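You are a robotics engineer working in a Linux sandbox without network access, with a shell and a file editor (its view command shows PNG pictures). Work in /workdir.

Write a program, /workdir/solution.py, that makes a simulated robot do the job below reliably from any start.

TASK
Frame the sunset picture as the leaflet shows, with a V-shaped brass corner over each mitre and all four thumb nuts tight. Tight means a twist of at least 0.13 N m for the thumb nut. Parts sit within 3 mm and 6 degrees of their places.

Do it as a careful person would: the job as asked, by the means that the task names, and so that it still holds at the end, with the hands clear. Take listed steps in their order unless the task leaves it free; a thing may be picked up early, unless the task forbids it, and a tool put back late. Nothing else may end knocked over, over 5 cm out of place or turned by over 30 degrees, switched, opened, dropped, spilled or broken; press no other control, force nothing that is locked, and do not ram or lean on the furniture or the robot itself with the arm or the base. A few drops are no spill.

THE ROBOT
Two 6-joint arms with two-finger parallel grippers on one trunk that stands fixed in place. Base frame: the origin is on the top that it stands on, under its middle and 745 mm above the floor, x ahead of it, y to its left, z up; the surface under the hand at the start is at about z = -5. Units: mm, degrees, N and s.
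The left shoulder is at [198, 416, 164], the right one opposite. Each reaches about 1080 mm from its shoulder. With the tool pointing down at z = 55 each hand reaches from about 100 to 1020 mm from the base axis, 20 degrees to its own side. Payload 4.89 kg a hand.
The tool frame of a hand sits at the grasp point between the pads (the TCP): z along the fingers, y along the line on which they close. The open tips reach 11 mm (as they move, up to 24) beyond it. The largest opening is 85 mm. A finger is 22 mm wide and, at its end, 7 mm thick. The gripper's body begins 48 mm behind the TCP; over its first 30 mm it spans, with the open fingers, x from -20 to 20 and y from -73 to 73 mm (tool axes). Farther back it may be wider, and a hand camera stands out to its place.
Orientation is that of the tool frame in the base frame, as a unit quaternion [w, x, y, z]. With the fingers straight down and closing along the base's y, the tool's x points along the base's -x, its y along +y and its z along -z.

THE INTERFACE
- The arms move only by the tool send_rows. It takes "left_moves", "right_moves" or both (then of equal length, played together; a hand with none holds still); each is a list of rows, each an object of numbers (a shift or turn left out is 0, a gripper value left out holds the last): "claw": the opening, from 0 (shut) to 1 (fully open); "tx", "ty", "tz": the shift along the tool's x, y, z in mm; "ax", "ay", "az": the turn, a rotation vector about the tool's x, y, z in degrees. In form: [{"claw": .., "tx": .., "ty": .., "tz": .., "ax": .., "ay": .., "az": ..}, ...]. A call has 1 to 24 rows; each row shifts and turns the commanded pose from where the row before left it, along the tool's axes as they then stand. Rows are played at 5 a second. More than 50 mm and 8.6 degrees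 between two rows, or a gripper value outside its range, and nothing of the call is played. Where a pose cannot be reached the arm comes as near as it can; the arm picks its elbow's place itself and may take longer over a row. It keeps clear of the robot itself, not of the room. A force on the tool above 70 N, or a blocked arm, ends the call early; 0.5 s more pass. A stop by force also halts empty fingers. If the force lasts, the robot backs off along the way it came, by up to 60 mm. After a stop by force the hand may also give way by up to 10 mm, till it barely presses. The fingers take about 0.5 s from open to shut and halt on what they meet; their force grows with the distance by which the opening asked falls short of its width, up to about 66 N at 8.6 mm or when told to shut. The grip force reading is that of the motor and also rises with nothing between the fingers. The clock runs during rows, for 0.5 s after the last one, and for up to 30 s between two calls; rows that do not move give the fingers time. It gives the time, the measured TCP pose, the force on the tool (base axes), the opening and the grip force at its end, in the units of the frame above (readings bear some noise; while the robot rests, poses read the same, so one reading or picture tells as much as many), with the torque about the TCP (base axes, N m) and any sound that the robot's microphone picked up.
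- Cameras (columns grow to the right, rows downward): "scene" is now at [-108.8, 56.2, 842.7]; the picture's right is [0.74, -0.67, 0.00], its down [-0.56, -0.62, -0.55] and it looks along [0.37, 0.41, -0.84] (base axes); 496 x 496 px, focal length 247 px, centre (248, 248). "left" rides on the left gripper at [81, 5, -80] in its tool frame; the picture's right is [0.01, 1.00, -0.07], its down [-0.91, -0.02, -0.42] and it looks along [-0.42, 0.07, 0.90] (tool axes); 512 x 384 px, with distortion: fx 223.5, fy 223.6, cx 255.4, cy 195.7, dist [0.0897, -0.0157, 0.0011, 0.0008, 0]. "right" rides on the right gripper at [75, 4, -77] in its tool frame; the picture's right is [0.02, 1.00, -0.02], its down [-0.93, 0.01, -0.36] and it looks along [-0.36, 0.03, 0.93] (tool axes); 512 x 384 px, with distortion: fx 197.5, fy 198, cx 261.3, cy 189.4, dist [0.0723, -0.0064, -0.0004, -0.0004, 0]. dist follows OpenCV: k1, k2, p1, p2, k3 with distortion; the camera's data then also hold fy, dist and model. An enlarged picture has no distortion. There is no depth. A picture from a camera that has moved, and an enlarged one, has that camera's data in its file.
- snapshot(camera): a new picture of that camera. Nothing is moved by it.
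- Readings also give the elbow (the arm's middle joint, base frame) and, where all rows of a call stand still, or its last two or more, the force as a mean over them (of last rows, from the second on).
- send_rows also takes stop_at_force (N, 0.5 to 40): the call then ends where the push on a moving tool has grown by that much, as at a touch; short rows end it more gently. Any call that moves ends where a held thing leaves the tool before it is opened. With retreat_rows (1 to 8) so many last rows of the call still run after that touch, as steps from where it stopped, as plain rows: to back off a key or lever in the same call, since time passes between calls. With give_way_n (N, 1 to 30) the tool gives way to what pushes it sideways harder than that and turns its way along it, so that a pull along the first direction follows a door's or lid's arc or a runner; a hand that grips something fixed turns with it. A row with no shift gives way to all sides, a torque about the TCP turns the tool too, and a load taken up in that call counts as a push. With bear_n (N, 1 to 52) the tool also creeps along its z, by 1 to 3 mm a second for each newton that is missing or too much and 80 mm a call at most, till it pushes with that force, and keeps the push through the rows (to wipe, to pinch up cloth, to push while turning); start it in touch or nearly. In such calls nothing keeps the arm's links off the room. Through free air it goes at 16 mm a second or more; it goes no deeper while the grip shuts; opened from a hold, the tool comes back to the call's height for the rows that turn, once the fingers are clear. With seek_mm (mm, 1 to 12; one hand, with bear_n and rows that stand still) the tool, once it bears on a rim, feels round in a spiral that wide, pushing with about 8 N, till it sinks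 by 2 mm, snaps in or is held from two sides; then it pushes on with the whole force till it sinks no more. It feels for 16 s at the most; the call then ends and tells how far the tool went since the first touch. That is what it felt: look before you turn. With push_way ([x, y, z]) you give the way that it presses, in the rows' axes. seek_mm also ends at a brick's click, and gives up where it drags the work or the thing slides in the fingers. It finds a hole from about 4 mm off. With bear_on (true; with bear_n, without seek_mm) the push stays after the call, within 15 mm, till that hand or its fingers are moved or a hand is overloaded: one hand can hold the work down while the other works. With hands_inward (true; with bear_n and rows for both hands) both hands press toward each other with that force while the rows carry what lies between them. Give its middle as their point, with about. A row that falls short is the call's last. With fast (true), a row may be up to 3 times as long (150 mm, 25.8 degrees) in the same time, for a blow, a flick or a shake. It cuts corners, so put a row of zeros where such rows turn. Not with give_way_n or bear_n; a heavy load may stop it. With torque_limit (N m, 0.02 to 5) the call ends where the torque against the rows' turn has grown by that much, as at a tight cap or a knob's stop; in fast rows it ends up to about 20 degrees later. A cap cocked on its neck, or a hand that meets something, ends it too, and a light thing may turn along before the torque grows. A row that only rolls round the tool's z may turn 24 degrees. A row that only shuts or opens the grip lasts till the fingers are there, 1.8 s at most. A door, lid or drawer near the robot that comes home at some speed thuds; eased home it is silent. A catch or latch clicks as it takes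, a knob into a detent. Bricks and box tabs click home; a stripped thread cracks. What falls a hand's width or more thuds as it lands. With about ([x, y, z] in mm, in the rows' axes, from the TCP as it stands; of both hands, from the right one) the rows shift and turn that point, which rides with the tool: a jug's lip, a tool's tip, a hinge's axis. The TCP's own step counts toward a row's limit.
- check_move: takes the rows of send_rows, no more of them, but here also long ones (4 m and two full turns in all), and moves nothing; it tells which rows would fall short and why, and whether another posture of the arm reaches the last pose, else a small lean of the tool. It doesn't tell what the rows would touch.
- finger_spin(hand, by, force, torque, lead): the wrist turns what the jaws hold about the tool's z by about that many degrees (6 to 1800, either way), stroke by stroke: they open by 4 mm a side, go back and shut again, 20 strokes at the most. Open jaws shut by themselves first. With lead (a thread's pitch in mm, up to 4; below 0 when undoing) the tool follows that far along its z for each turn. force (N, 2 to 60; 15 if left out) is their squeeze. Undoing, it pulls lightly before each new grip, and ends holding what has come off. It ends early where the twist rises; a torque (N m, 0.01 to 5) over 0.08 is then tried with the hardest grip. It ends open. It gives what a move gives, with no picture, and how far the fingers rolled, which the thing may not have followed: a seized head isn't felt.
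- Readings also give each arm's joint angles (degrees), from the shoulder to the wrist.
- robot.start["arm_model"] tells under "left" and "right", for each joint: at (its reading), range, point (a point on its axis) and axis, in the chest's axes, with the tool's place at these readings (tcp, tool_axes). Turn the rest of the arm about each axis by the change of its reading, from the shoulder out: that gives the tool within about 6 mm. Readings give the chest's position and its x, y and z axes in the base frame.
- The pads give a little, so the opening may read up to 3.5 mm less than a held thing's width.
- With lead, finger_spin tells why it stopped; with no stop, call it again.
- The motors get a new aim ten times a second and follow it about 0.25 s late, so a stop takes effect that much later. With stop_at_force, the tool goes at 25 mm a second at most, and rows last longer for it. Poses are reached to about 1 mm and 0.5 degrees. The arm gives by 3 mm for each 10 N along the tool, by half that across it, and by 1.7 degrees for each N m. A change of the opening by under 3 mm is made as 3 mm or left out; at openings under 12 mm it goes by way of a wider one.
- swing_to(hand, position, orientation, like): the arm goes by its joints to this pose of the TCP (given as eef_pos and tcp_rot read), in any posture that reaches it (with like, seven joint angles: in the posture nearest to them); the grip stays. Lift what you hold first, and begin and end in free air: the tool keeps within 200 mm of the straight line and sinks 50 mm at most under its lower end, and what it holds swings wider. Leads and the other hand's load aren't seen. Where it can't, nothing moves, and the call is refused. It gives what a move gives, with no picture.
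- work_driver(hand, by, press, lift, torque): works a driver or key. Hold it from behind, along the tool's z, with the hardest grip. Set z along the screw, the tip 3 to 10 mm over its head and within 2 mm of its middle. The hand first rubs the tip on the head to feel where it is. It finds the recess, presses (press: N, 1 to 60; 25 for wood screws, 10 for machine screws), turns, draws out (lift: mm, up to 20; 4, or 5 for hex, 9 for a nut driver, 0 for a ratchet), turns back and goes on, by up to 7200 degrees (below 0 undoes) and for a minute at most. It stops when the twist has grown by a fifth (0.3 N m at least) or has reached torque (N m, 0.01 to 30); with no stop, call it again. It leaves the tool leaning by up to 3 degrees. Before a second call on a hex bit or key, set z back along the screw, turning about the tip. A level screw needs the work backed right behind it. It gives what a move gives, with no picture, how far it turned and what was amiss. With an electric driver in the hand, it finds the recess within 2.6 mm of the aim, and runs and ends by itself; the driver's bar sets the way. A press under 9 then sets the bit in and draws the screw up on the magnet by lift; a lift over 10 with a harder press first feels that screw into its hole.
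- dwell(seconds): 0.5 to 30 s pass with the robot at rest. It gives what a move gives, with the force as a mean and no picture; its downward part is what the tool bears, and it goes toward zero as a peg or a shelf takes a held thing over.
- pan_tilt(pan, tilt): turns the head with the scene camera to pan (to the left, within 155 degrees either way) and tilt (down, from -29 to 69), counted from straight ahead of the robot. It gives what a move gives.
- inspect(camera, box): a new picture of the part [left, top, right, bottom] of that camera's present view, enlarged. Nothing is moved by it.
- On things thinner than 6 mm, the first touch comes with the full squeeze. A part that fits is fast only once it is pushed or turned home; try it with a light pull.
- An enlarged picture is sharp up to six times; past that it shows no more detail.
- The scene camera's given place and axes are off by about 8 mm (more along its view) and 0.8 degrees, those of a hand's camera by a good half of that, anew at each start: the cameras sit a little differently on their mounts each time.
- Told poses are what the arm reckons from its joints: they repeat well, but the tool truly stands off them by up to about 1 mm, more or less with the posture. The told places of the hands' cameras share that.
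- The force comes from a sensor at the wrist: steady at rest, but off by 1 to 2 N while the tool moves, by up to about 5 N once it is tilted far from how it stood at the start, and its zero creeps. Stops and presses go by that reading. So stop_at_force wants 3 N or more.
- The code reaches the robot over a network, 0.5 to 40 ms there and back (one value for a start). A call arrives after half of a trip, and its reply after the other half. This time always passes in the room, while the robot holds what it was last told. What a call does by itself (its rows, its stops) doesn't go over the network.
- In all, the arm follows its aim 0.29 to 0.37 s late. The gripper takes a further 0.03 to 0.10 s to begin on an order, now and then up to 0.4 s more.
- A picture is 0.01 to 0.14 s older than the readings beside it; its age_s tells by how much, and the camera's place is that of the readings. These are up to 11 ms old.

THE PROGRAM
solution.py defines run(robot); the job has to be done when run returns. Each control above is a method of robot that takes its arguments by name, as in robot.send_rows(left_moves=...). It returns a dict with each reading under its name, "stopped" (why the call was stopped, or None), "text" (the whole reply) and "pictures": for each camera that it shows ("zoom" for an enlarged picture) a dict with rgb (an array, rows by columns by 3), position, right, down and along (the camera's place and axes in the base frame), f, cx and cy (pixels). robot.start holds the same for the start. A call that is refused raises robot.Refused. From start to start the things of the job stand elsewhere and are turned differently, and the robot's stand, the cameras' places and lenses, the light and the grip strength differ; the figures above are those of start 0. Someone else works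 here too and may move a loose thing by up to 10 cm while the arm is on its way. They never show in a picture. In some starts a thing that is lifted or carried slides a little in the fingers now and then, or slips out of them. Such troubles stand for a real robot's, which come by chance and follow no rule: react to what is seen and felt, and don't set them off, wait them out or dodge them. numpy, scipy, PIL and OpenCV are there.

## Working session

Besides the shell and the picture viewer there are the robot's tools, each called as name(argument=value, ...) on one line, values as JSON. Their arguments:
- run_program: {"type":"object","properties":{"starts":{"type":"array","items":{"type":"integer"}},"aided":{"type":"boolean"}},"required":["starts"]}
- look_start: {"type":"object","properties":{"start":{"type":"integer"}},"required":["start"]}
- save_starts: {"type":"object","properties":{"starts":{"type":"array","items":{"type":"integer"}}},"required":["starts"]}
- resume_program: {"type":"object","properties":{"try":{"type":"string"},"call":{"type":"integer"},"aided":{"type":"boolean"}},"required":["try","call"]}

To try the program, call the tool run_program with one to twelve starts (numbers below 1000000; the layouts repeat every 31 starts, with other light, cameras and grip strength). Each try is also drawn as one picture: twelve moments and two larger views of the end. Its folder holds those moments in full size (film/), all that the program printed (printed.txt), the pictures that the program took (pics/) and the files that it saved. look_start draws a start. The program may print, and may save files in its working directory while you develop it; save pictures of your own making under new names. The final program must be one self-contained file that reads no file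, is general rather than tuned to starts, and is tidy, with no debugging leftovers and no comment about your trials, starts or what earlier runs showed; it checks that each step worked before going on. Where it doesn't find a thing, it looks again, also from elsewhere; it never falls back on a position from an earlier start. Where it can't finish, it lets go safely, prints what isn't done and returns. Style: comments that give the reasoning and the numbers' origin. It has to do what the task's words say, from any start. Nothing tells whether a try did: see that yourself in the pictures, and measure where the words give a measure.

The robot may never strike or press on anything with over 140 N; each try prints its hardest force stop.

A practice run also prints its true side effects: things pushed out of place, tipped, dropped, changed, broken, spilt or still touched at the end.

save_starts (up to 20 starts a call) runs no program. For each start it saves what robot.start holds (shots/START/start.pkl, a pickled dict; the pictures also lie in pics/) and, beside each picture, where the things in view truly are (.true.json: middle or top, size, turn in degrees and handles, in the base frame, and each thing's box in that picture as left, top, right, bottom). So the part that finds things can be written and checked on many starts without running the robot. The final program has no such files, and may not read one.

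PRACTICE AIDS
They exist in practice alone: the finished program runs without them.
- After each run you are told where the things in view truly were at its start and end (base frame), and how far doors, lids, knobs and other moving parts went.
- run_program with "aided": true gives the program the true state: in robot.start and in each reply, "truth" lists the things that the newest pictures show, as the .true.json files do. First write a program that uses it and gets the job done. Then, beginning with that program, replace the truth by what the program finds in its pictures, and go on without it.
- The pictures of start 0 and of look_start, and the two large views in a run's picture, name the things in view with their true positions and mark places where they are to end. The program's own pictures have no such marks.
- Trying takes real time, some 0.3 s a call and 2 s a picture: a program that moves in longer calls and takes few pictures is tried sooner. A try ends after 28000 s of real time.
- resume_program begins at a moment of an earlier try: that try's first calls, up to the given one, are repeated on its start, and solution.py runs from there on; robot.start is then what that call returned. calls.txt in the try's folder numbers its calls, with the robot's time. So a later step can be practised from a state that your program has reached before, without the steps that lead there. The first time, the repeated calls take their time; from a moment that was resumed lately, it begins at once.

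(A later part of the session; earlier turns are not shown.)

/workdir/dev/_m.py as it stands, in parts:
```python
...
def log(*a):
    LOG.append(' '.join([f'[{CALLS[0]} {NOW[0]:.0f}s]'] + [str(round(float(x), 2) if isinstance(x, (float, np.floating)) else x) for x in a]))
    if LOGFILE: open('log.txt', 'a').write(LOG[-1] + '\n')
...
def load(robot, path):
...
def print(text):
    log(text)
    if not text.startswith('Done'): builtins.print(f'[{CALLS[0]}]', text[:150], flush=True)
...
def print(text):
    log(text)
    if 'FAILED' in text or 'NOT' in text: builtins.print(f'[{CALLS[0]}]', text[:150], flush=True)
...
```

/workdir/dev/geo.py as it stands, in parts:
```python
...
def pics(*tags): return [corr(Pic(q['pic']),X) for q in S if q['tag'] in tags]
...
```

View /workdir/dev/m1.png

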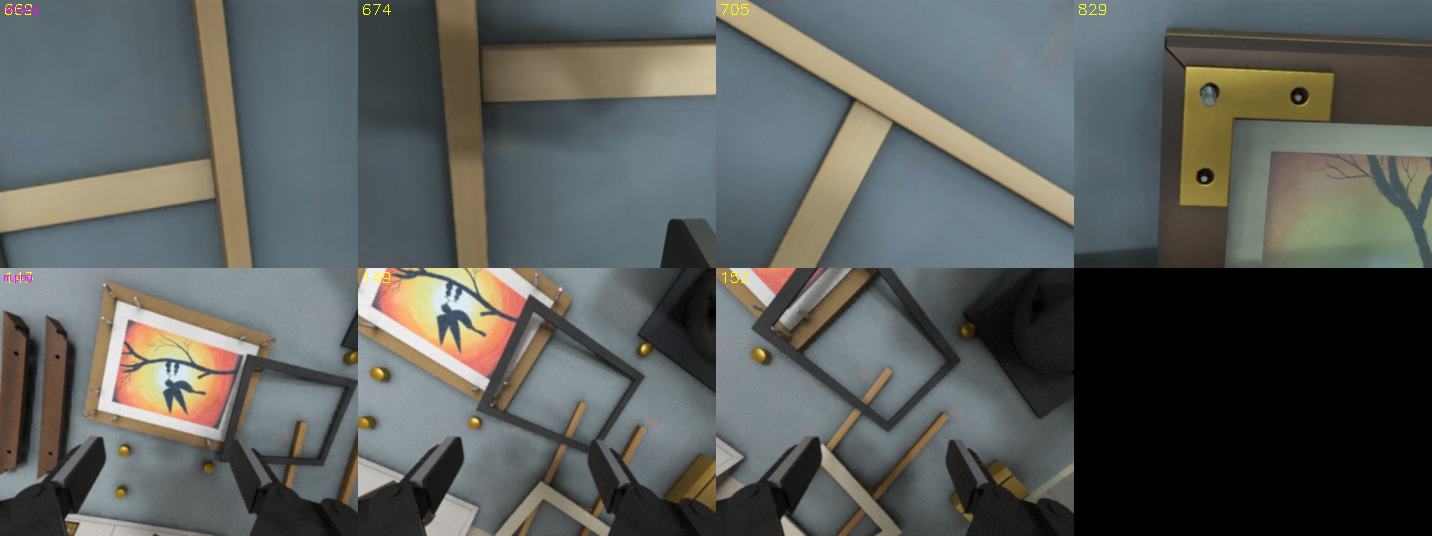

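```bash
cd /workdir && cat src/f_find.py src/g_survey.py
```

```text
# ---------------------------------------------------------------------------------------------------------------------
# Finding things. Pictures are laid on a level plane at the height of a thing's top, and its shape is slid over that.

def best_first(items):
    return sorted(items, key=lambda item: -item[0])


def sample(picture, image, points):
    """An image's values at points (a two-dimensional array of them), and where these are in view."""
    pixels, depth = picture.project(points)
    seen = (pixels >= 0).all(-1) & (pixels <= picture.size - 1).all(-1) & (depth > 20)
    return picture.colours(pixels, image), seen & (picture.colours(pixels, picture.clear) > 0)


def ground_grid(frame, xs, ys):
    """Points of a grid in a frame's x-y plane: rows go along y, columns along x."""
    return apply(frame, np.stack([*np.meshgrid(xs, ys), np.zeros((len(ys), len(xs)))], -1))


class Map:
    """Per-picture images merged on a level grid. Near and steep views count most; what no picture shows is zero.

    With `around` (mm) each value is taken against its surroundings and kept within 1, so that faint shapes count too."""

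    def __init__(self, pictures, images, frame, half, step, around=None):
        self.frame, self.step = frame, step
        self.xs, self.ys = (np.arange(-h, h + 0.1, step) for h in half)
        self.points = ground_grid(frame, self.xs, self.ys)
        total = weights = np.zeros(self.points.shape[:2])
        for picture, image in zip(pictures, images):
            values, seen = sample(picture, image, self.points)
            if around:
                mean, share = (cv2.GaussianBlur(np.float32(a), (0, 0), around / step) for a in (values * seen, seen))
                values = np.clip(values - mean / np.maximum(share, 1e-3), -1, 1)
            ray = picture.place - self.points
            weight = seen * (1000 * ray[..., 2] / np.sum(ray * ray, -1)) ** 4
            total, weights = total + weight * values, weights + weight
        self.seen = weights > 0
        self.values = np.float32(total / np.maximum(weights, 1e-12))

    def at(self, points):
        cells = np.float32((apply(inverse(self.frame), points)[None, :, :2] - [self.xs[0], self.ys[0]]) / self.step)
        return cv2.remap(self.values, cells[..., 0], cells[..., 1], cv2.INTER_LINEAR)[0]

    def slide(self, plus, minus, yaws, least):
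        """(score, pose) of the best places for a pattern: the mean under its `plus` less that under its `minus` points."""
        size = int(np.linalg.norm(np.r_[plus, minus][:, :2], axis=1).max() / self.step) + 2
        best, turns = np.full(self.values.shape, -np.inf, np.float32), np.zeros(self.values.shape)
        for yaw in yaws:
            kernel = np.zeros((2 * size + 1,) * 2, np.float32)
            for points, sign in ((plus, 1), (minus, -1)):
                columns, rows = (np.round(apply(turn('z', yaw), points)[:, :2] / self.step).astype(int) + size).T
                np.add.at(kernel, (rows, columns), sign / max(len(points), 1))
            scores = cv2.filter2D(self.values, -1, kernel, borderType=cv2.BORDER_CONSTANT)
            turns[scores > best] = yaw
            best = np.maximum(best, scores)
        rows, columns = np.nonzero((best == maximum_filter(best, 1 + 2 * int(8 / self.step))) & (best > least))
        return best_first((float(best[row, column]), self.frame @ lying(self.xs[column], self.ys[row], 0, turns[row, column]))
                          for row, column in zip(rows, columns))


def best_supported(pictures, outline, poses):
    """(support, pose) for the one of these poses at which the pictures' edges run best along an outline; 1 is perfect.

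    The edges are grouped by the way they face, and the weakest group counts extra: a rail's short ends then tell as much
    as its long sides do, and the end of a bar does not pass for a nut."""
    points = np.array([apply(pose, outline.points) for pose in poses])
    ahead = np.array([apply(pose, outline.points + outline.along) for pose in poses])
    total = weights = np.zeros(points.shape[:2])
    for picture in pictures:
        grain, seen = sample(picture, picture.grain, points)
        step = picture.project(ahead)[0] - picture.project(points)[0]
        (x, y), weight = np.moveaxis(unit(step), -1, 0), seen * np.sum(step * step, -1)
        total, weights = total + weight * (grain[..., 0] * (y * y - x * x) - 2 * grain[..., 1] * x * y), weights + weight
    support = total / (weights + 0.005)
    facing = [outline.outward @ way > 0.7 for way in np.r_[np.eye(3), -np.eye(3)]]
    groups = [support[:, group].mean(1) for group in facing if group.any()]
    marks = (2 * np.mean(groups, 0) + np.min(groups, 0)) / 3
    return max(marks.max(), 0), poses[marks.argmax()]


def climb(pictures, outline, pose, steps, count):
    """(support, pose) after searching along each of these steps (shifts and turns) in turn, `count` times either way."""
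    for step in steps:
        support, pose = best_supported(pictures, outline, [pose @ motion(k * step) for k in range(-count, count + 1)])
    return support, pose


# The leaflet tells where the wall is and which way the kit is laid out.

def leaflet_places(cell, pictures):
    """(mark, pose) of what may be the leaflet: its foot is a step from mat to white paper, with drawings behind it."""
    lights = [cv2.blur(np.log(picture.rgb.min(2) + 10), (2, 2)) for picture in pictures]  # white is bright in all colours
    along = np.arange(-190, 191, 5.0)
    foot = np.c_[0 * along, along, 0 * along]
    beyond = np.r_[foot[:12] - [0, 100, 0], foot[-12:] + [0, 100, 0]]  # the mat's own edge would go on there
    places = []
    for picture, light in zip(pictures, lights):
        ground = Map([picture], [light], shift(650, 250, cell.table), (450, 900), 5)
        seen = cv2.erode(np.uint8(ground.seen), np.ones((5, 5)))
        ground.values = seen * np.clip((np.roll(ground.values, -1, 1) - np.roll(ground.values, 1, 1)) / 0.2, -1, 1)
        places += ground.slide(foot, np.r_[beyond, foot - [25, 0, 0]], np.arange(-50, 51, 2.0), 0.25)[:12]
    # The bottom row shows the finished frame twice, dark on white, 104 mm to either side of the middle.
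    board = ground_grid(np.eye(4), np.arange(-27.5, 85, 5.0), np.arange(-300, 301, 5.0))
    up, aside = board[..., 0], board[..., 1]
    board = np.where(up[..., None] > 0, apply(turn('y', -LEAFLET_SLOPE), board), board)
    drawn = (np.abs(np.abs(aside) - 104) < 45) & (np.abs(up - 45) < 28)
    pattern = np.where(up < 0, 0.5, 1.0 - drawn)
    marks = []
    for _, pose in places:
        samples = [sample(picture, light, apply(pose, board)) for picture, light in zip(pictures, lights)]
        for slip in range(-18, 19, 2):
            within, expected = np.roll(np.abs(aside) < 195, slip, 0), np.roll(pattern, slip, 0)
            agreement = area = 0
            for values, seen in samples:
                a, b = values[seen & within], expected[seen & within]
                if len(a) > 300 and b.std() > 0.2:
                    agreement += len(a) * np.mean((a - a.mean()) * (b - b.mean())) / (a.std() + 0.05) / b.std()
                    area += len(a)
            marks.append((agreement / max(area, within.sum()), pose @ shift(y=5.0 * slip)))
    return best_first(marks)


def fit_leaflet(pictures, pose):
    """The pose refined by the foot and the two sloping sides, half the width, and the share of the edges that show."""
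    sides = polygon([(250, -210), (0, -210), (0, 210), (250, 210)], spacing=5)  # from outside: the print has edges too
    sides = sides[sides.points[:, 0] < 249].moved(turn('y', -LEAFLET_SLOPE))

    def outline_at(numbers):
        return sides.scaled(numbers[3]).moved(pose @ lying(*numbers[:2], 0, numbers[2]))

    numbers, share = fit_edges(pictures, outline_at, [0, 0, 0, 1], [15, 30, 3, 0.05], (40, 25, 14, 8, 4), tolerance=4)
    return pose @ lying(*numbers[:2], 0, numbers[2]), 210 * numbers[3], share


# The parts are told by their colour against the mat's, because the white balance differs from picture to picture.

# A tone is lightness, warmth (red against blue) and green (against both), as logarithms. For each material: the ranges
# measured on it, widened, and the weights of the three by which it stands out from what it lies on.
TONES = {'board': (((-1.2, 0.5), (0.15, 0.9), (-0.14, 0.14)), (0, 14, 0)),
         'pine': (((-1.2, 0.6), (0.15, 1.5), (-0.14, 0.4)), (0, 14, 0)),
         'walnut': (((-1.3, 0.25), (0.1, 0.7), (-0.14, 0.02)), (0, 20, -20)),
         'brass': (((-1.2, 1.5), (0.5, 2.5), (0.09, 0.8)), (0, 0, 80)),
         'black': (((-1.6, -0.12), (-0.1, 0.2), (-0.08, 0.08)), (-16, 0, 0)),
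         'cream': (((0.1, 1.0), (0.1, 0.4), (-0.05, 0.1)), (14, 0, 0))}
GLARE = ((0.4, 2.0), (0.0, 2.5), (0.0, 0.8))  # brass turns white where it mirrors a lamp
MAT = ((-0.5, 0.3), (-0.15, 0.1), (-0.05, 0.05))
KIT = (-230.0, 60.0, 380.0, 680.0)  # the area that is searched, from the leaflet's foot: its middle and half sizes
# For each kind: its material, half the width of its face, the turns to try, and the height of its origin. Those that are
# easier to tell come first.
LOOKS = {'panel': ('board', 14, np.arange(0, 180, 3.0), PANEL[2]), 'rack': ('pine', 10, np.arange(0, 180, 4.0), 0),
         'mount': ('cream', 12, np.arange(0, 180, 3.0), 11), 'spacer': ('black', 6, np.arange(0, 180, 3.0), 11),
         'long rail': ('walnut', 13, np.arange(0, 360, 4.0), 0), 'short rail': ('walnut', 13, np.arange(0, 360, 4.0), 0),
         'corner': ('brass', 8, np.arange(0, 360, 8.0), 12), 'nut': ('brass', 7, np.arange(0, 180, 20.0), 0)}


def tones_of(cell, picture):
    """Each pixel's tone less the mat's. The mat is the bluest of what lies before the leaflet and is not dark."""
    light = np.log(picture.rgb + 6)
    tones = np.dstack([light.mean(2), light[..., 0] - light[..., 2], light[..., 1] - (light[..., 0] + light[..., 2]) / 2])
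    values, seen = sample(picture, tones, ground_grid(cell.leaflet, np.arange(-420, -20, 6.0), np.arange(-450, 600, 6.0)))
    values = values[seen] if seen.sum() > 100 else tones.reshape(-1, 3)
    values = values[values[:, 0] >= np.percentile(values[:, 0], 70) - 0.6]
    return tones - np.median(values[values[:, 1] <= np.percentile(values[:, 1], 30)], axis=0)


def likeness(tones, ranges):
    """From 1 where a pixel's tone is within the ranges to 0 where it is well outside of them."""
    low, high = np.transpose(ranges)
    return np.float32(np.clip(1 - np.max(np.maximum(low - tones, tones - high) / [0.2, 0.1, 0.04], axis=2), 0, 1))


def brassiness(tones):
    return np.maximum(likeness(tones, TONES['brass'][0]), likeness(tones, GLARE))


def search_area(cell, height, near):
    if near is None:
        frame, half = cell.leaflet @ shift(*KIT[:2]), KIT[2:]
    else:
        frame, half = shift(*near[:2]), (280, 280)  # a part's own size and the 100 mm that someone may move it by
    frame[2, 3] = cell.table + height
    return frame, half


def look_alikes(cell, kind):
    """The bodies of known things that could pass for a stray part of this kind. The panel's margins pass for rails."""
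    materials = LOOKS[kind][0], 'pine'
    things = [other for other in cell.loose(*LOOKS.keys() - {kind}) + cell.seated(*LOOKS) if LOOKS[other.kind][0] in materials]
    things += [Part(name, cell.panel.pose @ seat @ shift(z=-8), cell.scale)
               for name in RAIL_HALF if kind in RAIL_HALF for seat, in seats_of(name, cell.scale)]
    return [body for thing in things for body in thing.bodies()]


def candidates(cell, pictures, kind, near=None):
    """(mark, pose) of the places whose shape, colour and edges fit this kind of part; the mark goes up to 1. A part that
    is astray may lie on the mat, on a rest or the panel, on the sheets, or on the pins or a rail."""
    material, width, yaws, under = LOOKS[kind]
    ranges, weights = TONES[material]
    tones = [tones_of(cell, picture) for picture in pictures]
    marked = [np.float32(tone @ weights) for tone in tones]
    alike = [likeness(tone, ranges) for tone in tones]
    if material == 'brass':
        marked = [mark + 12 * np.maximum(tone[..., 0] - GLARE[0][0], 0) for mark, tone in zip(marked, tones)]
        alike = [brassiness(tone) for tone in tones]
    looks, rough = [(shape_of(kind)[0], under)], []
    if kind in cell.astray:
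        looks = itertools.product([shape_of(kind)[0], *fallen_outlines(kind)], (0, 12, 27, 38))
        alike = [like * np.float32(0.15 + 0.85 * picture.open_view(look_alikes(cell, kind), 1))
                 for like, picture in zip(alike, pictures)]
    for outline, under in looks:
        outline = outline.scaled(cell.scale)
        outline, edges = outline[outline.wall[:, 2] <= 0], outline[outline.wall[:, 2] < 0]
        top = edges.points[0, 2]
        frame, half = search_area(cell, under * cell.scale + top, near)
        shapes, colours = Map(pictures, marked, frame, half, 2, around=8), Map(pictures, alike, frame, half, 2)
        inner = np.concatenate([edges.points - depth * edges.outward for depth in (3, 6)])
        outer = np.concatenate([edges.points + out * edges.outward for out in (3, 6)])
        face = edges.points - width * edges.outward
        places = []
        for score, pose in shapes.slide(inner, outer, yaws, 0.4)[:300]:
            score *= colours.at(apply(pose, face)).mean() * (cell.leaflet_distance(pose[:3, 3]) > 0) / 2
            if under > 20 and cell.panel.distance(apply(pose, face), axes=2).min() > 0:  # little else is so high
                score *= 0.6
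            if kind in RAIL_HALF:  # where the wood goes on beyond an end, it is a piece of something longer
                beyond = np.array([(RAIL_HALF[kind] * cell.scale + x, 6, 0) for x in range(-6, 30, 4)])
                score *= 1 - 0.7 * max(colours.at(apply(pose, beyond * [end, 1, 1])).min() for end in (-1, 1))
            places.append((score, pose @ shift(z=-top), outline[::2]))
        rough += best_first(places)[:40]
    steps = np.diag([2, 1, 1, 1.5, 1.5, 0.7])[[4, 3, 5, 1, 0, 2, 4, 3, 1, 0] if kind in BAR else [1, 5, 0, 1, 5, 0]]  # these may tip
    found = []
    for score, pose, outline in rough:
        support, pose = climb(pictures, outline, pose, steps, 4)
        found.append((score * support * trust(cell, kind, pose), pose))
    return best_first(found)


def trust(cell, kind, pose):
    """Halved each time that a closer look did not bear this place out."""
    kinds, reach = (RAIL_HALF, 35) if kind in RAIL_HALF else ([kind], 20)
    return 0.5 ** sum(name in kinds and np.linalg.norm(place - pose[:2, 3]) < reach for name, place in cell.mistaken)


def detect(cell, pictures, kind, near=None):
    """(mark, part) of the loose parts of this kind that the pictures show, the likeliest first. Two things cannot lie in
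    one place, so a rail counts as long or as short, whichever fits it better; only a stray part may lie on another."""
    rivals = RAIL_HALF if kind in RAIL_HALF.keys() - cell.astray else [kind]
    known, most = [cell.panel, *cell.loose(*itertools.takewhile(lambda name: name not in rivals, LOOKS))], 0.2
    if kind in cell.astray:
        known, most = cell.seated(kind), 0.5
    found = []
    marks = [(mark * (1 if name == kind or near is None else 0.75), pose, name)  # a close look expects its own kind
             for name in rivals for mark, pose in candidates(cell, pictures, name, near)]
    for mark, pose, name in best_first(marks):
        if mark < 0.06:
            break
        part = Part(name, pose, cell.scale)
        face = apply(pose, part.outline.points - 5 * part.outline.outward)
        if all(np.mean(other.distance(face, axes=2) < 2) < most for other in known):
            known.append(part)
            found += [(mark, part)] * (name == kind)
            log('   seen', name, P(pose), mark) if len(found) < 6 and name == kind else None
    return found


def picture_candidates(cell, pictures, near=None):
    """(mark, pose) of what may be the upright picture: a block of wood as long as the rack, with a sheet's edges above.

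    The sheet hides a different part of the rack in each picture, so these are searched one by one."""
    s = cell.scale
    frame, half = search_area(cell, RACK[2] * s, near)

    def strip(xs, ys):
        return np.array([(side * x, y, 0) for x in xs for y in ys for side in (-1, 1)]) * s

    wood = strip(range(2, 46, 4), (-4, 0, 4))
    bare = np.r_[strip(range(56, 80, 4), (-4, 0, 4)), strip(range(2, 46, 8), (-30,))]
    blocks = []
    for picture in pictures:
        warm = np.float32(np.clip(tones_of(cell, picture)[..., 1] / 0.3 - 0.5, 0, 1))
        blocks += Map([picture], [warm], frame, half, 3).slide(wood, bare, range(0, 360, 5), 0.5)[:50]
    outline = polygon(rectangle(*SHEET), THICKNESS['picture'] / 2, spacing=8).scaled(s)
    outline = outline[outline.points[:, 1] > (25 - SHEET[1]) * s]
    upright = shift(z=(SLOT_FLOOR - RACK[2] + SHEET[1]) * s) @ turn('x', 90)
    slots = [lying(x, y, 0, yaw) @ upright for x in range(-16, 17, 8) for y in range(-10, 65, 4) for yaw in (-3, 0, 3)]
    found = []
    for score, block in blocks:
        if cell.leaflet_distance(block[:3, 3]) > 20:
            pose = best_supported(pictures, outline, [block @ slot for slot in slots])[1]
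            support, pose = climb(pictures, outline, pose, np.diag([5, 0, 0.3, 0, 0.2, 0])[::2], 9)  # it may stand off the middle
            local = inverse(cell.leaflet) @ pose  # the panel's edge, or a bar of the mount's rest, can look much the same
            likely = box_distance(local[:3, 3], *RACK_ZONE) < 0 and abs(local[0, 0]) > 0.9
            found.append((score * support * trust(cell, 'picture', pose) * (1 if likely else 0.5), pose))
    return best_first(found)


# ---------------------------------------------------------------------------------------------------------------------
# Looking round, and measuring the panel and the hand cameras against each other

def find_leaflet(cell):
    """Finds the leaflet roughly, from high up and close to the left arm's base, where nothing can be in the way."""
    arm = cell.left
    for each in (cell.left, cell.right):
        cell.draw_in(each)
    pictures = [Picture(cell.call('snapshot', camera='scene')['pictures']['scene'], hidden=cell.arm_bodies())]
    for azimuth in np.array([20, -35]) - 10 * cell.attempt:
        cell.travel(arm, lying(*arm.chain.base[:2], PARKED[1], azimuth) @ shift(x=PARKED[0]) @ turn('y', -15) @ DOWN)
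        pictures.append(cell.look(arm))
        pictures[-1].hidden = cell.arm_bodies(arm)
    places = leaflet_places(cell, pictures)
    log('leaflet', places[0][0], P(places[0][1]))
    if not places or places[0][0] < 0.3:  # look-alikes reach 0.27
        raise Trouble('the leaflet is not in sight')
    cell.leaflet = places[0][1]
    cell.choose_parking()


def survey(cell):
    """Pictures of the whole mat from a row of places 420 mm up. Each survey takes another row, to see behind things."""
    arm, yaw = cell.left, yaw_of(cell.leaflet)
    cell.change_to(arm)
    x, aside = ((-230, 0), (-370, 90), (-200, -70))[cell.surveys % 3]
    cell.surveys += 1
    pictures = []
    for y in range(-380, 600, 235):
        point = apply(cell.leaflet, [x, y + aside, 0])
        heading = cell.heading(arm, point)  # the picture's long side goes across the mat; far places are seen at a slant
        pictures += cell.view(arm, point, 420, directions_of((yaw + 90, yaw - 90), (10, -8))
                              + directions_of((heading, heading + 180, yaw + 90, yaw - 90), (0, -12, 25, -25, -35)))
    return pictures + [cell.overview(point)]


def get_ready(cell):
    """Finds leaflet and panel, calibrates the left camera, and notes where the parts are."""
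    if cell.leaflet is None:
        find_leaflet(cell)
    pictures = survey(cell)
    for _, pose in leaflet_places(cell, pictures)[:1]:
        pose, half, share = fit_leaflet(pictures, pose)
        log('leaflet', P(pose), half, share)
        if share > 0.6:
            cell.leaflet, cell.leaflet_half = pose, half + 5
    panels = []
    for cell.scale in (0.94, 1.0, 1.06):  # kits differ in size by some percent
        panels += [(mark, Part('panel', pose, cell.scale)) for mark, pose in candidates(cell, pictures, 'panel')[:1]]
    if not panels or best_first(panels)[0][0] < 0.15:
        raise Trouble('the back panel is not in sight')
    cell.panel = best_first(panels)[0][1]
    cell.scale = cell.panel.scale
    calibrate(cell, cell.left)
    for picture in pictures[:-1]:  # the last one is the head's
        picture.pose = picture.told @ motion(cell.left.camera_error)
    take_stock(cell, pictures)


def call_in_right(cell):
    """The right camera is measured now, while the panel is still bare. If that hand can't get there, it isn't used."""
    if np.linalg.norm((cell.panel.pose[:3, 3] - cell.right.chain.base)[:2]) < 880 and cell.attempt < 3:
        if cell.attempt:
            cell.change_to(cell.left)
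            find_panel_again(cell, cell.left)
        cell.change_to(cell.right)
        calibrate(cell, cell.right)


def take_stock(cell, pictures):
    """Replaces what was known of the loose parts by what these pictures show."""
    cell.parts = cell.seated(*ORDER) + cell.loose('pane')
    if not cell.seated('picture'):
        found = picture_candidates(cell, pictures)
        if not found:
            raise Trouble('the picture is not in sight')
        log('   seen picture', P(found[0][1]), found[0][0])
        note_picture(cell, found[0][1])
    cell.carry = CARRY
    for kind in LOOKS:
        if kind in ORDER and cell.free_seats(kind):
            cell.parts += [part for _, part in detect(cell, pictures, kind)[:len(cell.free_seats(kind))]]


def note_picture(cell, pose):
    """The pane hardly shows. Until the rack has been seen whole, the arms reckon with one on either side."""
    cell.parts = [part for part in cell.parts if part.kind not in ('picture', 'pane')]
    cell.parts += [Part(kind, pose @ shift(z=side * SLOT_GAP * cell.scale), cell.scale)
                   for kind, side in (('picture', 0), ('pane', -1), ('pane', 1))]
    cell.slot = pose[:3, 3]
    cell.choose_parking()


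def frame_outline(cell):
    """The edges that show where the panel is, in its frame: its own, and those of the parts that cover them."""
    outline = cell.panel.outline
    for sheet in [part for part in cell.seated('picture', *BAR) if part.done][-1:]:  # it has play, so it counts for less
        outline += sheet.outline[::2].moved(sheet.seat)
    for rail in cell.seated(*RAIL_HALF):
        outline = outline[apply(inverse(rail.seat), outline.points)[:, 1] < -RAIL_IN * cell.scale - 8]
    for rail in cell.seated(*RAIL_HALF):  # without their mitres; the sheets keep them at the outer end of their play
        edges = rail.outline
        outline += edges[(np.abs(edges.outward[:, 1]) > 0.99) | (edges.wall[:, 2] == 0)].moved(rail.seat @ shift(y=0.4))
    for corner in cell.seated('corner'):  # seen at a slant, it hides the rails' edges beside it too
        outline = outline[corner.distance(apply(cell.panel.pose, outline.points), axes=2) > 11]
        outline += corner.outline.moved(corner.seat)
    return outline


def calibrate(cell, arm):
    """Finds how the hand's camera truly sits, together with the panel's pose and, the first time, its height and scale.

    Turned views fix the camera's place across the tool, leaning ones its place along it, near and far ones the scale."""
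    centre, carry, pictures = cell.panel.pose[:3, 3], cell.carry, []
    for yaw, lean, height in ((0, 8, 400), (-90, 10, 190), (0, 12, 190), (0, -15, 220), (0, 35, 220), (90, 35, 220),
                              (90, -15, 220), (90, 10, 190), (170, 10, 200)):
        yaws = cell.heading(arm, centre) + yaw + np.array([0, -20, 20, 180])
        pictures += cell.view(arm, centre, height, directions_of(yaws, (lean, lean / 2)))
        if pictures:
            cell.carry = CARRY  # from the first view on, the hand stays over the panel
    cell.carry = carry
    if len(pictures) < 4:
        raise Trouble(f'the {arm.name} arm reaches too few views of the panel')
    first = not cell.other(arm).calibrated
    nominal, guess = cell.panel.nominal, cell.panel.pose

    def outline_at(numbers):
        return nominal.scaled(numbers[10], numbers[11]).moved(guess @ lying(*numbers[6:10]))

    spread = [5, 5, 5, 0.5, 0.5, 0.5, 8, 8, 6 if first else 0.3, 3, 0.03 if first else 1e-4, 0.05]
    numbers, share = fit_edges(pictures, outline_at, [0] * 10 + [cell.scale, 0], spread, (16, 10, 6, 4, 2, 1.2, 1),
                               camera_at=lambda picture, numbers: picture.told @ motion(numbers[:6]))
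    log('calibration', arm.name, len(pictures), numbers, share)
    if share < 0.7:
        raise Trouble(f'the {arm.name} camera could not be measured against the panel')
    arm.camera_error, arm.calibrated = numbers[:6], True
    if first:
        cell.scale = cell.panel.scale = numbers[10]
        cell.set_panel(guess @ lying(*numbers[6:10]))
        cell.table = cell.leaflet[2, 3] = cell.panel.pose[2, 3] - PANEL[2] * cell.scale


def measure_panel(cell, pictures, guess, reaches, least=0.62):
    """Fits the frame's edges; True if enough of them fit. A panel that has slid along two sides still fits by half."""
    nuts = [body for nut in cell.seated('nut') for body in Part('nut', guess @ nut.seat, cell.scale).bodies()]
    pose, share = fit_pose(pictures, frame_outline(cell), guess, reaches[0] * np.array([0.7, 0.7, 1e-4, 1e-4, 1e-4, 0.3]),
                           reaches, hidden=nuts, tolerance=0.7 * reaches[-1])
    log('panel', six_of(inverse(cell.panel.pose) @ pose)[[0, 1, 5]], share)
    if share > least:
        cell.set_panel(pose)
    return share > least


def find_panel_again(cell, arm):
    old, outline = cell.panel.pose, frame_outline(cell)[::3]
    pictures, found = cell.view(arm, old[:3, 3], 330), []
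    for pose in [old] + [pose for _, pose in candidates(cell, pictures, 'panel', old[:3, 3])[:4]]:
        pose = pose @ turn('z', 180 * (apart(old, pose)[1] > 90))
        found.append(climb(pictures, outline, pose, np.diag([2, 2, 0, 0, 0, 0.7])[[5, 0, 1, 5, 0, 1]], 12))
    if not measure_panel(cell, pictures, best_first(found)[0][1], (6, 3, 2)):
        raise Trouble('the back panel is not where it was')
    return pictures
```

```bash
cd /workdir && cat src/d_parts.py; sed -n '/^class Outline/,$p' src/c_camera.py
```

```text
# ---------------------------------------------------------------------------------------------------------------------
# The parts. Sizes were measured from calibrated close-ups, for a 200 x 150 picture; a kit is these times one scale.

PANEL = (119.0, 94.0, 13.0)  # half length, half width, thickness
SHEET = (100.0, 75.0)  # half length and half width of picture, spacer, mount and pane; the pins leave 0.5 mm round them
THICKNESS = {'picture': 3.0, 'spacer': 5.0, 'mount': 3.0, 'pane': 3.0}
LEVEL = {'picture': 0.0, 'spacer': 3.0, 'mount': 8.0, 'pane': 11.0}  # of each sheet's underside over the panel
RACK = (50.0, 39.5, 26.0)  # half length, half width and height of the rack in which picture and pane stand
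SLOT_GAP, SLOT_FLOOR = 45.0, 6.0  # between its two slots, and the height of their bottom
BAR = {'spacer': 12.0, 'mount': 23.0}  # from the outer edge to the window
STUD = (103.0, 78.0, 35.5)  # place and height of a threaded stud; a pin stands 32 mm from it along either side
PIN_GAP, PIN_HEIGHT = 32.0, 27.0  # the pins taper from 5 to 2 mm at the top, so they catch what is within 1.7 mm
RAIL_HALF = {'long rail': 118.5, 'short rail': 93.5}
RAIL_OUT, RAIL_IN = 16.0, 10.0  # from the holes' line to the outer and the inner edge
RAIL_HEIGHT, RAIL_LIP, RAIL_FOOT = 22.0, 8.0, 12.0  # its section is an L: the thickness of its lip and of its foot
LEG_HALF, LEG_END, BRASS = 8.75, 43.75, 4.0  # a corner's leg: half its width, knee hole to its end, thickness
NUT_RADIUS, NUT_HEIGHT, DOME = 9.4, 13.5, (8.6, 11.0)  # the dome: its rim's radius and height
ORDER = ('picture', 'spacer', 'mount', 'pane', 'long rail', 'short rail', 'corner', 'nut')
LEAFLET_SLOPE = 54.0  # degrees from the level; it is 400 to 440 mm wide and up to 280 high


@functools.lru_cache(maxsize=None)
def shape_of(kind):
    """A part's outline and the boxes (low and high corner) that hold it, in its own frame.

    That frame lies in the underside: in the middle for the sheets and a nut, between the holes of a rail (y outward),
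    in the knee hole of a corner (legs along -x and -y). The panel's lies in its top."""
    if kind == 'panel':
        a, b, thickness = PANEL
        studs = [((x - 3, y - 3, 0), (x + 3, y + 3, STUD[2])) for x, y in rectangle(*STUD[:2])]
        pins = [((x - 3, y - 3, 0), (x + 3, y + 3, PIN_HEIGHT))
                for x, y in rectangle(STUD[0] - PIN_GAP, STUD[1]) + rectangle(STUD[0], STUD[1] - PIN_GAP)]
        return polygon(rectangle(a, b), 0, thickness), [((-a, -b, -thickness), (a, b, 0)), *studs, *pins]
    if kind == 'rack':
        a, b, top = RACK
        return polygon(rectangle(a, b), top, top), [((-a, -b, 0), (a, b, top))]
    if kind in THICKNESS:
        (a, b), top = SHEET, THICKNESS[kind]
        outline = polygon(rectangle(a, b), top, top)
        if kind not in BAR:
            return outline, [((-a, -b, 0), (a, b, top))]
        c, d = a - BAR[kind], b - BAR[kind]
        return (outline + polygon(rectangle(c, d)[::-1], top, top),
                [((-a, -b, 0), (a, -d, top)), ((-a, d, 0), (a, b, top)),
                 ((-a, -b, 0), (-c, b, top)), ((c, -b, 0), (a, b, top))])
    if kind in RAIL_HALF:
        half, inner = RAIL_HALF[kind], RAIL_HALF[kind] - RAIL_OUT - RAIL_IN
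        corners = [(half, RAIL_OUT), (-half, RAIL_OUT), (-inner, -RAIL_IN), (inner, -RAIL_IN)]
        outline = polygon(corners, RAIL_HEIGHT, RAIL_LIP, 2.0)
        notch = half + 0.5 - RAIL_OUT  # where the stud passes through the mitre
        outline = outline[np.hypot(np.abs(outline.points[:, 0]) - notch, outline.points[:, 1]) > 5]
        for side in (-1, 1):
            outline += circle(side * (notch - PIN_GAP), 0, RAIL_HEIGHT, 2.7, hole=True)
        return outline, [((-inner - 6, -RAIL_IN, 0), (inner + 6, RAIL_OUT, RAIL_HEIGHT)),
                         ((-half, 3, 0), (half, RAIL_OUT, RAIL_HEIGHT))]
    if kind == 'corner':
        w, e = LEG_HALF, LEG_END
        outline = polygon([(w, w), (-e, w), (-e, -w), (-w, -w), (-w, -e), (w, -e)], BRASS, BRASS, 1.5)
        for x, y in ((0, 0), (-PIN_GAP, 0), (0, -PIN_GAP)):
            outline += circle(x, y, BRASS, 3.25, hole=True)
        return outline, [((-e, -w, 0), (w, w, BRASS)), ((-w, -e, 0), (w, w, BRASS))]
    r = NUT_RADIUS
    rim = circle(0, 0, DOME[1], DOME[0], count=48, wall=DOME[1])
    rim.wall += (r - DOME[0]) * rim.outward
    return rim.solid(), [((-r, -r, 0), (r, r, NUT_HEIGHT))]


def fallen_outlines(kind):
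    """How else a fallen part may look from above: a rail on its outer side or tipped onto its lip, a nut on its side."""
    if kind in RAIL_HALF:
        half, inner = RAIL_HALF[kind], RAIL_HALF[kind] - RAIL_OUT - RAIL_IN
        return [polygon([(half, 14), (-half, 14), (-half, -8), (half, -8)], 14, 14),
                polygon([(half, 20), (-half, 20), (-half, 3), (-inner, -14), (inner, -14), (half, 3)], 12, 12)]
    return [polygon(rectangle(NUT_HEIGHT / 2, NUT_RADIUS), NUT_RADIUS, NUT_RADIUS, 1.5)] * (kind == 'nut')


class Part:
    def __init__(self, kind, pose, scale):
        self.kind, self.pose, self.scale = kind, pose, scale
        self.seat = None  # its pose on the panel, once it is there
        self.done = False  # of a sheet that was felt to lie flat, or a nut that is tight
        self.nominal, self.nominal_boxes = shape_of(kind)

    @property
    def outline(self):
        return self.nominal.scaled(self.scale)

    @property
    def boxes(self):
        return np.array(self.nominal_boxes, float) * self.scale

    @property
    def centre(self):
        return apply(self.pose, self.boxes.mean((0, 1)))

    def bodies(self):
        return [apply(self.pose, box_corners(*box)) for box in self.boxes]

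    def hull(self):
        """Points all over the part, in its own frame, no more than 40 mm apart."""
        grids = [[np.linspace(a, b, 2 + int((b - a) / 40)) for a, b in zip(*box)] for box in self.boxes]
        return np.concatenate([np.array(list(itertools.product(*grid))) for grid in grids])

    def distance(self, points, axes=3):
        """How far points are from the part; with two axes, as seen from above."""
        local = apply(inverse(self.pose), points)[..., :axes]
        return np.min([box_distance(local, *box) for box in self.boxes[..., :axes]], axis=0)


def box_distance(points, low, high):
    beyond = np.maximum(low - points, points - high)
    return np.linalg.norm(np.maximum(beyond, 0), axis=-1) + np.minimum(beyond.max(-1), 0)


def seats_of(kind, scale):
    """The places for a kind of part on the panel. Each entry lists the turns in which the part fits there."""
    if kind in THICKNESS:
        return [[lying(0, 0, LEVEL[kind] * scale, yaw) for yaw in (0, 180)]]
    if kind in RAIL_HALF:
        yaws, out = ((0, 180), STUD[1]) if kind == 'long rail' else ((90, 270), STUD[0])
        return [[turn('z', yaw) @ shift(y=out * scale)] for yaw in yaws]
    studs = zip(rectangle(STUD[0] * scale, STUD[1] * scale), (180, 270, 0, 90))
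    if kind == 'corner':
        return [[lying(x, y, RAIL_HEIGHT * scale, yaw)] for (x, y), yaw in studs]
    return [[lying(x, y, (RAIL_HEIGHT + BRASS) * scale, yaw) for yaw in range(0, 360, 45)] for (x, y), _ in studs]

class Outline:
    """Points on a part's edges, each with the edge's direction, the way out of the face, and the wall below it."""

    def __init__(self, points=(), along=(), outward=(), wall=None):
        self.points, self.along, self.outward = (np.reshape(a, (-1, 3)).astype(float) for a in (points, along, outward))
        self.wall = np.zeros_like(self.points) + (0 if wall is None else wall)

    def columns(self):
        return self.points, self.along, self.outward, self.wall

    def __add__(self, other):
        return Outline(*(np.r_[a, b] for a, b in zip(self.columns(), other.columns())))

    def __getitem__(self, which):
        return Outline(*(column[which] for column in self.columns()))

    def moved(self, pose):
        return Outline(apply(pose, self.points), *(column @ pose[:3, :3].T for column in self.columns()[1:]))

    def solid(self):
        """With the walls' lower edges too: where a wall shows, that edge is the one against the background."""
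        walled = self[self.wall.any(1)]
        return self + Outline(walled.points + walled.wall, walled.along, walled.outward, -walled.wall)

    def scaled(self, scale, swell=0.0):
        return Outline(self.points * scale + swell * self.outward, self.along, self.outward, self.wall * scale)


def polygon(corners, z=0.0, wall=0.0, spacing=3.0):
    """The outline of a face that lies to the left of the way round these corners; they are left out themselves."""
    outline = Outline()
    for a, b in zip(corners, [*corners[1:], corners[0]]):
        a, b = np.r_[a, z], np.r_[b, z]
        length, along = np.linalg.norm(b - a), unit(b - a)
        steps = np.linspace(2, length - 2, max(6, int(length / spacing)))[:, None]
        outline += Outline(a + steps * along, [along] * len(steps), [[along[1], -along[0], 0]] * len(steps), [0, 0, -wall])
    return outline


def rectangle(a, b):
    return [(-a, -b), (a, -b), (a, b), (-a, b)]


def circle(x, y, z, radius, hole=False, count=16, wall=0.0):
    angles = np.arange(count) * 2 * np.pi / count
    radial = np.c_[np.cos(angles), np.sin(angles), np.zeros(count)]
    return Outline([x, y, z] + radius * radial, np.cross([0, 0, 1], radial), -radial if hole else radial, [0, 0, -wall])


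def find_edges(picture, outline, reach, mask):
    """Looks across the outline, `reach` mm to either side, for the first clear change from the face's own colour.

    Returns which points are in view, which of them found an edge, the edges' pixel places and their normals."""
    pixels, depth = picture.project(outline.points)
    along = unit(picture.project(outline.points + 0.3 * outline.along)[0] - pixels)
    normal = along[:, ::-1] * [1, -1]
    normal *= np.sign(np.sum(normal * (picture.project(outline.points + 0.3 * outline.outward)[0] - pixels), 1))[:, None]
    span = np.clip(reach * picture.focal[0] / np.maximum(depth, 20), 2, 40)
    # Where the wall below an edge shows, its two borders blur into one or are taken for each other: leave those out.
    wall = np.sum(normal * (picture.project(outline.points + outline.wall)[0] - pixels), 1)
    seen = (depth > 20) & (wall < 0.7)
    for side in (-1, 0, 1):
        at = np.clip(np.round(pixels + side * (np.minimum(span, 6) + 1)[:, None] * normal), 0, picture.size - 1).astype(int)
        seen &= mask[at[:, 1], at[:, 0]] > 0
    found = np.zeros(len(pixels), bool)
    if not seen.any():
        return seen, found, pixels, normal
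    widest = np.ceil(span[seen].max()) + 3
    steps = np.arange(-widest, widest + 0.1, 0.5)
    limit = span[seen, None]
    across = pixels[seen, None] + np.clip(steps, -limit - 3, limit + 3)[..., None] * normal[seen, None]
    profile = sum(picture.colours(across + k * along[seen, None]) for k in (-1.5, -0.5, 0.5, 1.5)) / 4
    profile = gaussian_filter1d(profile, 1.5, axis=1)
    slope = 2 * np.linalg.norm(np.gradient(profile, axis=1), axis=2)
    # A peak of the slope counts for less the more the colour has already changed 3 pixels before it.
    strayed = np.maximum.accumulate(np.linalg.norm(profile - profile[:, :1], axis=2), axis=1)
    strayed = np.pad(strayed, ((0, 0), (6, 0)))[:, :-6]
    score = slope * np.exp(-strayed / 25) * (slope == maximum_filter(slope, (1, 3))) * (np.abs(steps) <= limit)
    best, each = np.clip(score.argmax(1), 1, len(steps) - 2), np.arange(len(score))
    before, peak, after = (slope[each, best + k] for k in (-1, 0, 1))
    fraction = np.clip(0.5 * (before - after) / np.minimum(before - 2 * peak + after, -1e-6), -1, 1)
    found[seen] = score[each, best] > 2.5  # grey levels a pixel; the grain stays below that
    pixels[seen] += (steps[best] + 0.5 * fraction)[:, None] * normal[seen]
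    return seen, found, pixels, normal


def fit_edges(pictures, outline_at, start, spread, reaches, camera_at=None, hidden=(), tolerance=0.7):
    """Finds the numbers for which outline_at(numbers) lies on the pictures' edges.

    `spread` says how far each number is expected to be from `start`. The search narrows through `reaches` (mm).
    Returns the numbers, and the share of the points in view that lie on an edge."""
    start, spread = np.array(start, float), np.array(spread, float)
    numbers, masks = start.copy(), [picture.open_view(hidden) for picture in pictures]

    def misses(numbers):
        points, result = outline_at(numbers).points, []
        for picture, (_, found, pixels, normal) in zip(pictures, edges):
            at, depth = picture.project(points[found], camera_at and camera_at(picture, numbers))
            result.append(np.sum((at - pixels[found]) * normal[found], 1) * depth / picture.focal[0])
        return np.concatenate(result)

    for reach in reaches:
        if camera_at:
            for picture in pictures:
                picture.pose = camera_at(picture, numbers)
        edges = [find_edges(picture, outline_at(numbers), reach, mask) for picture, mask in zip(pictures, masks)]
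        # Neighbouring points err together, so a picture counts as 25 measurements however many points it has.
        weight = min(1, 25 * len(pictures) / (1 + sum(found.sum() for _, found, *_ in edges)))

        def residuals(numbers):
            miss = misses(numbers) * 5 / reach
            return np.r_[np.sign(miss) * np.sqrt(weight * np.log1p(miss * miss)), (numbers - start) / spread]

        numbers = least_squares(residuals, numbers, x_scale=spread, max_nfev=12).x
    in_view = sum(int(seen.sum()) for seen, *_ in edges)
    return numbers, np.sum(np.abs(misses(numbers)) < tolerance) / max(in_view, 20)


def fit_pose(pictures, outline, pose, spread, reaches=(4, 2, 1), frame=None, hidden=(), tolerance=0.7):
    """Refines a part's pose by shifts and turns in `frame` (its own, if none is given), each within about `spread`.

    Blur makes bright parts look a little larger and dark ones smaller; a seventh number takes that up."""
    frame = pose if frame is None else frame
    within = inverse(frame) @ pose

    def outline_at(numbers):
        return outline.scaled(1, numbers[6]).moved(frame @ motion(numbers[:6]) @ within)

    numbers, share = fit_edges(pictures, outline_at, np.zeros(7), [*spread, 0.05], reaches, None, hidden, tolerance)
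    return frame @ motion(numbers[:6]) @ within, share
```

```bash
cd /workdir && cat > dev/drops.py <<'EOF'
# how dropped things came to lie
import sys, pickle, glob, re, numpy as np
for run in sorted(sum((glob.glob(f'/workdir/runs/{a}*') for a in sys.argv[1:]), [])):
    try: L = open(run + '/log.txt').read().split('\n'); pics = pickle.load(open(run + '/pics.pkl', 'rb'))
    except Exception: continue
    for i, l in enumerate(L):
        m = re.match(r'\[(\d+) .*DROPPED (.*?) \[', l)
        if not m: continue
        c, kind = int(m[1]), m[2]; key = kind.split()[-1]
        before = {}
        for p in pics:
            if p['call'] < c - 3:
                for t in p['truth'] or []:
                    if key in t['name'] and 'rest' not in t['name']: before[tuple(np.round(np.array(t['centre']) / 4))] = t
        old = [np.array(t['centre']) for t in before.values()]
        res = None
        for p in pics:
            if c < p['call'] < c + 40 and not res:
                for t in p['truth'] or []:
                    if key in t['name'] and 'rest' not in t['name'] and min(np.linalg.norm(o - t['centre']) for o in old) > 3 and not (key in ('nut',) and t['centre'][2] > 41): res = (t['centre'], t['tilt'])
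        end = next((x for x in L[i:] if 'Done' in x or 'FAILED' in x), '')
        print(run[-12:], c, kind, res, 'ok' if 'Done' in end else 'FAIL', end[:6])
EOF
python3 dev/drops.py 037 040 | sort -k3,4
```

```text
037_start202 507 corner ([258.0, -175.0, 1.0], 0) ok [554 8
037_start201 392 corner ([273.0, 185.0, 54.0], 5) ok [436 6
040_start170 522 corner ([314.0, 83.0, 25.0], 3) ok [603 9
040_start154 381 corner ([326.0, -287.0, 0.0], 0) ok [426 6
040_start148 663 corner ([336.0, 209.0, 75.0], 0) ok [714 1
040_start170 375 corner ([374.0, -315.0, -1.0], 17) ok [496 7
037_start202 373 corner ([415.0, -285.0, 1.0], 0) ok [415 6
037_start201 497 corner ([441.0, -301.0, -6.0], 5) ok [544 8
037_start187 270 long rail ([200.0, 8.0, 28.0], 49) FAIL [543 1
037_start189 232 long rail ([312.0, 17.0, 31.0], 0) ok [294 5
037_start190 303 long rail ([404.0, -40.0, 35.0], 125) FAIL [645 1
037_start191 260 long rail ([351.0, -71.0, 3.0], 49) FAIL [448 9
037_start200 338 long rail ([355.0, -32.0, 27.0], 49) ok [473 8
040_start134 273 long rail ([267.0, -260.0, 10.0], 180) ok [463 8
040_start137 250 long rail ([290.0, 270.0, 24.0], 49) ok [345 6
040_start148 231 long rail ([315.0, 51.0, 37.0], 48) ok [288 5
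040_start177 262 long rail ([320.0, -101.0, 27.0], 36) ok [364 6
040_start182 318 long rail ([396.0, 118.0, 39.0], 0) ok [350 6
040_start190 271 long rail ([399.0, -16.0, 29.0], 99) ok [362 6
037_start202 173 mount ([381.0, 18.0, 38.0], 5) ok [209 3
037_start193 175 mount ([386.0, 81.0, 40.0], 5) ok [211 3
037_start187 180 mount ([418.0, 208.0, 8.0], 1) ok [224 3
040_start137 173 mount ([492.0, 653.0, 5.0], 0) ok [211 3
037_start200 171 mount ([519.0, 335.0, 43.0], 0) ok [297 4
040_start182 569 nut ([14.0, 68.0, 7.0], 82) ok [810 1
040_start134 983 nut ([163.0, -7.0, 6.0], 0) ok [1044 
040_start154 672 nut ([260.0, 116.0, 32.0], 0) FAIL [819 1
037_start202 1415 nut ([261.0, -24.0, 7.0], 81) FAIL [1521 
040_start137 684 nut ([313.0, 351.0, 26.0], 0) ok [720 1
037_start202 799 nut ([314.0, 5.0, 31.0], 0) ok [1175 
040_start137 806 nut ([331.0, 427.0, 28.0], 81) ok [934 1
040_start177 1227 nut ([350.0, 140.0, 0.0], 85) FAIL [1435 
040_start134 689 nut ([392.0, -9.0, 6.0], 180) ok [930 1
037_start202 573 nut ([407.0, 4.0, 31.0], 180) ok [742 1
040_start134 1063 nut ([439.0, 81.0, 8.0], 81) ok [1155 
040_start137 957 nut ([440.0, 262.0, 1.0], 81) ok [1044 
040_start130 689 nut ([464.0, 202.0, 4.0], 180) FAIL [884 1
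040_start177 614 nut ([474.0, 32.0, -2.0], 179) ok [1208 
040_start130 627 nut None ok [670 1
040_start137 739 nut None ok [775 1
040_start148 831 nut None ok [871 1
040_start154 548 nut None ok [621 9
040_start182 829 nut None ok [905 1
040_start190 580 nut None FAIL [784 1
037_start189 338 short rail ([378.0, 18.0, 7.0], 90) ok [441 8
040_start148 330 short rail ([489.0, -186.0, 12.0], 180) ok [511 9
040_start170 290 short rail ([225.0, -158.0, 0.0], 0) ok [324 5
040_start177 407 short rail ([213.0, 58.0, 72.0], 1) ok [451 7
040_start154 138 spacer ([214.0, 273.0, 12.0], 6) ok [177 3
037_start190 141 spacer ([229.0, 360.0, 52.0], 5) ok [189 3
037_start191 137 spacer ([243.0, 396.0, 51.0], 0) ok [173 3
040_start189 139 spacer ([279.0, 281.0, 19.0], 13) FAIL [284 5
040_start182 141 spacer ([306.0, 399.0, 13.0], 0) ok [214 3
```

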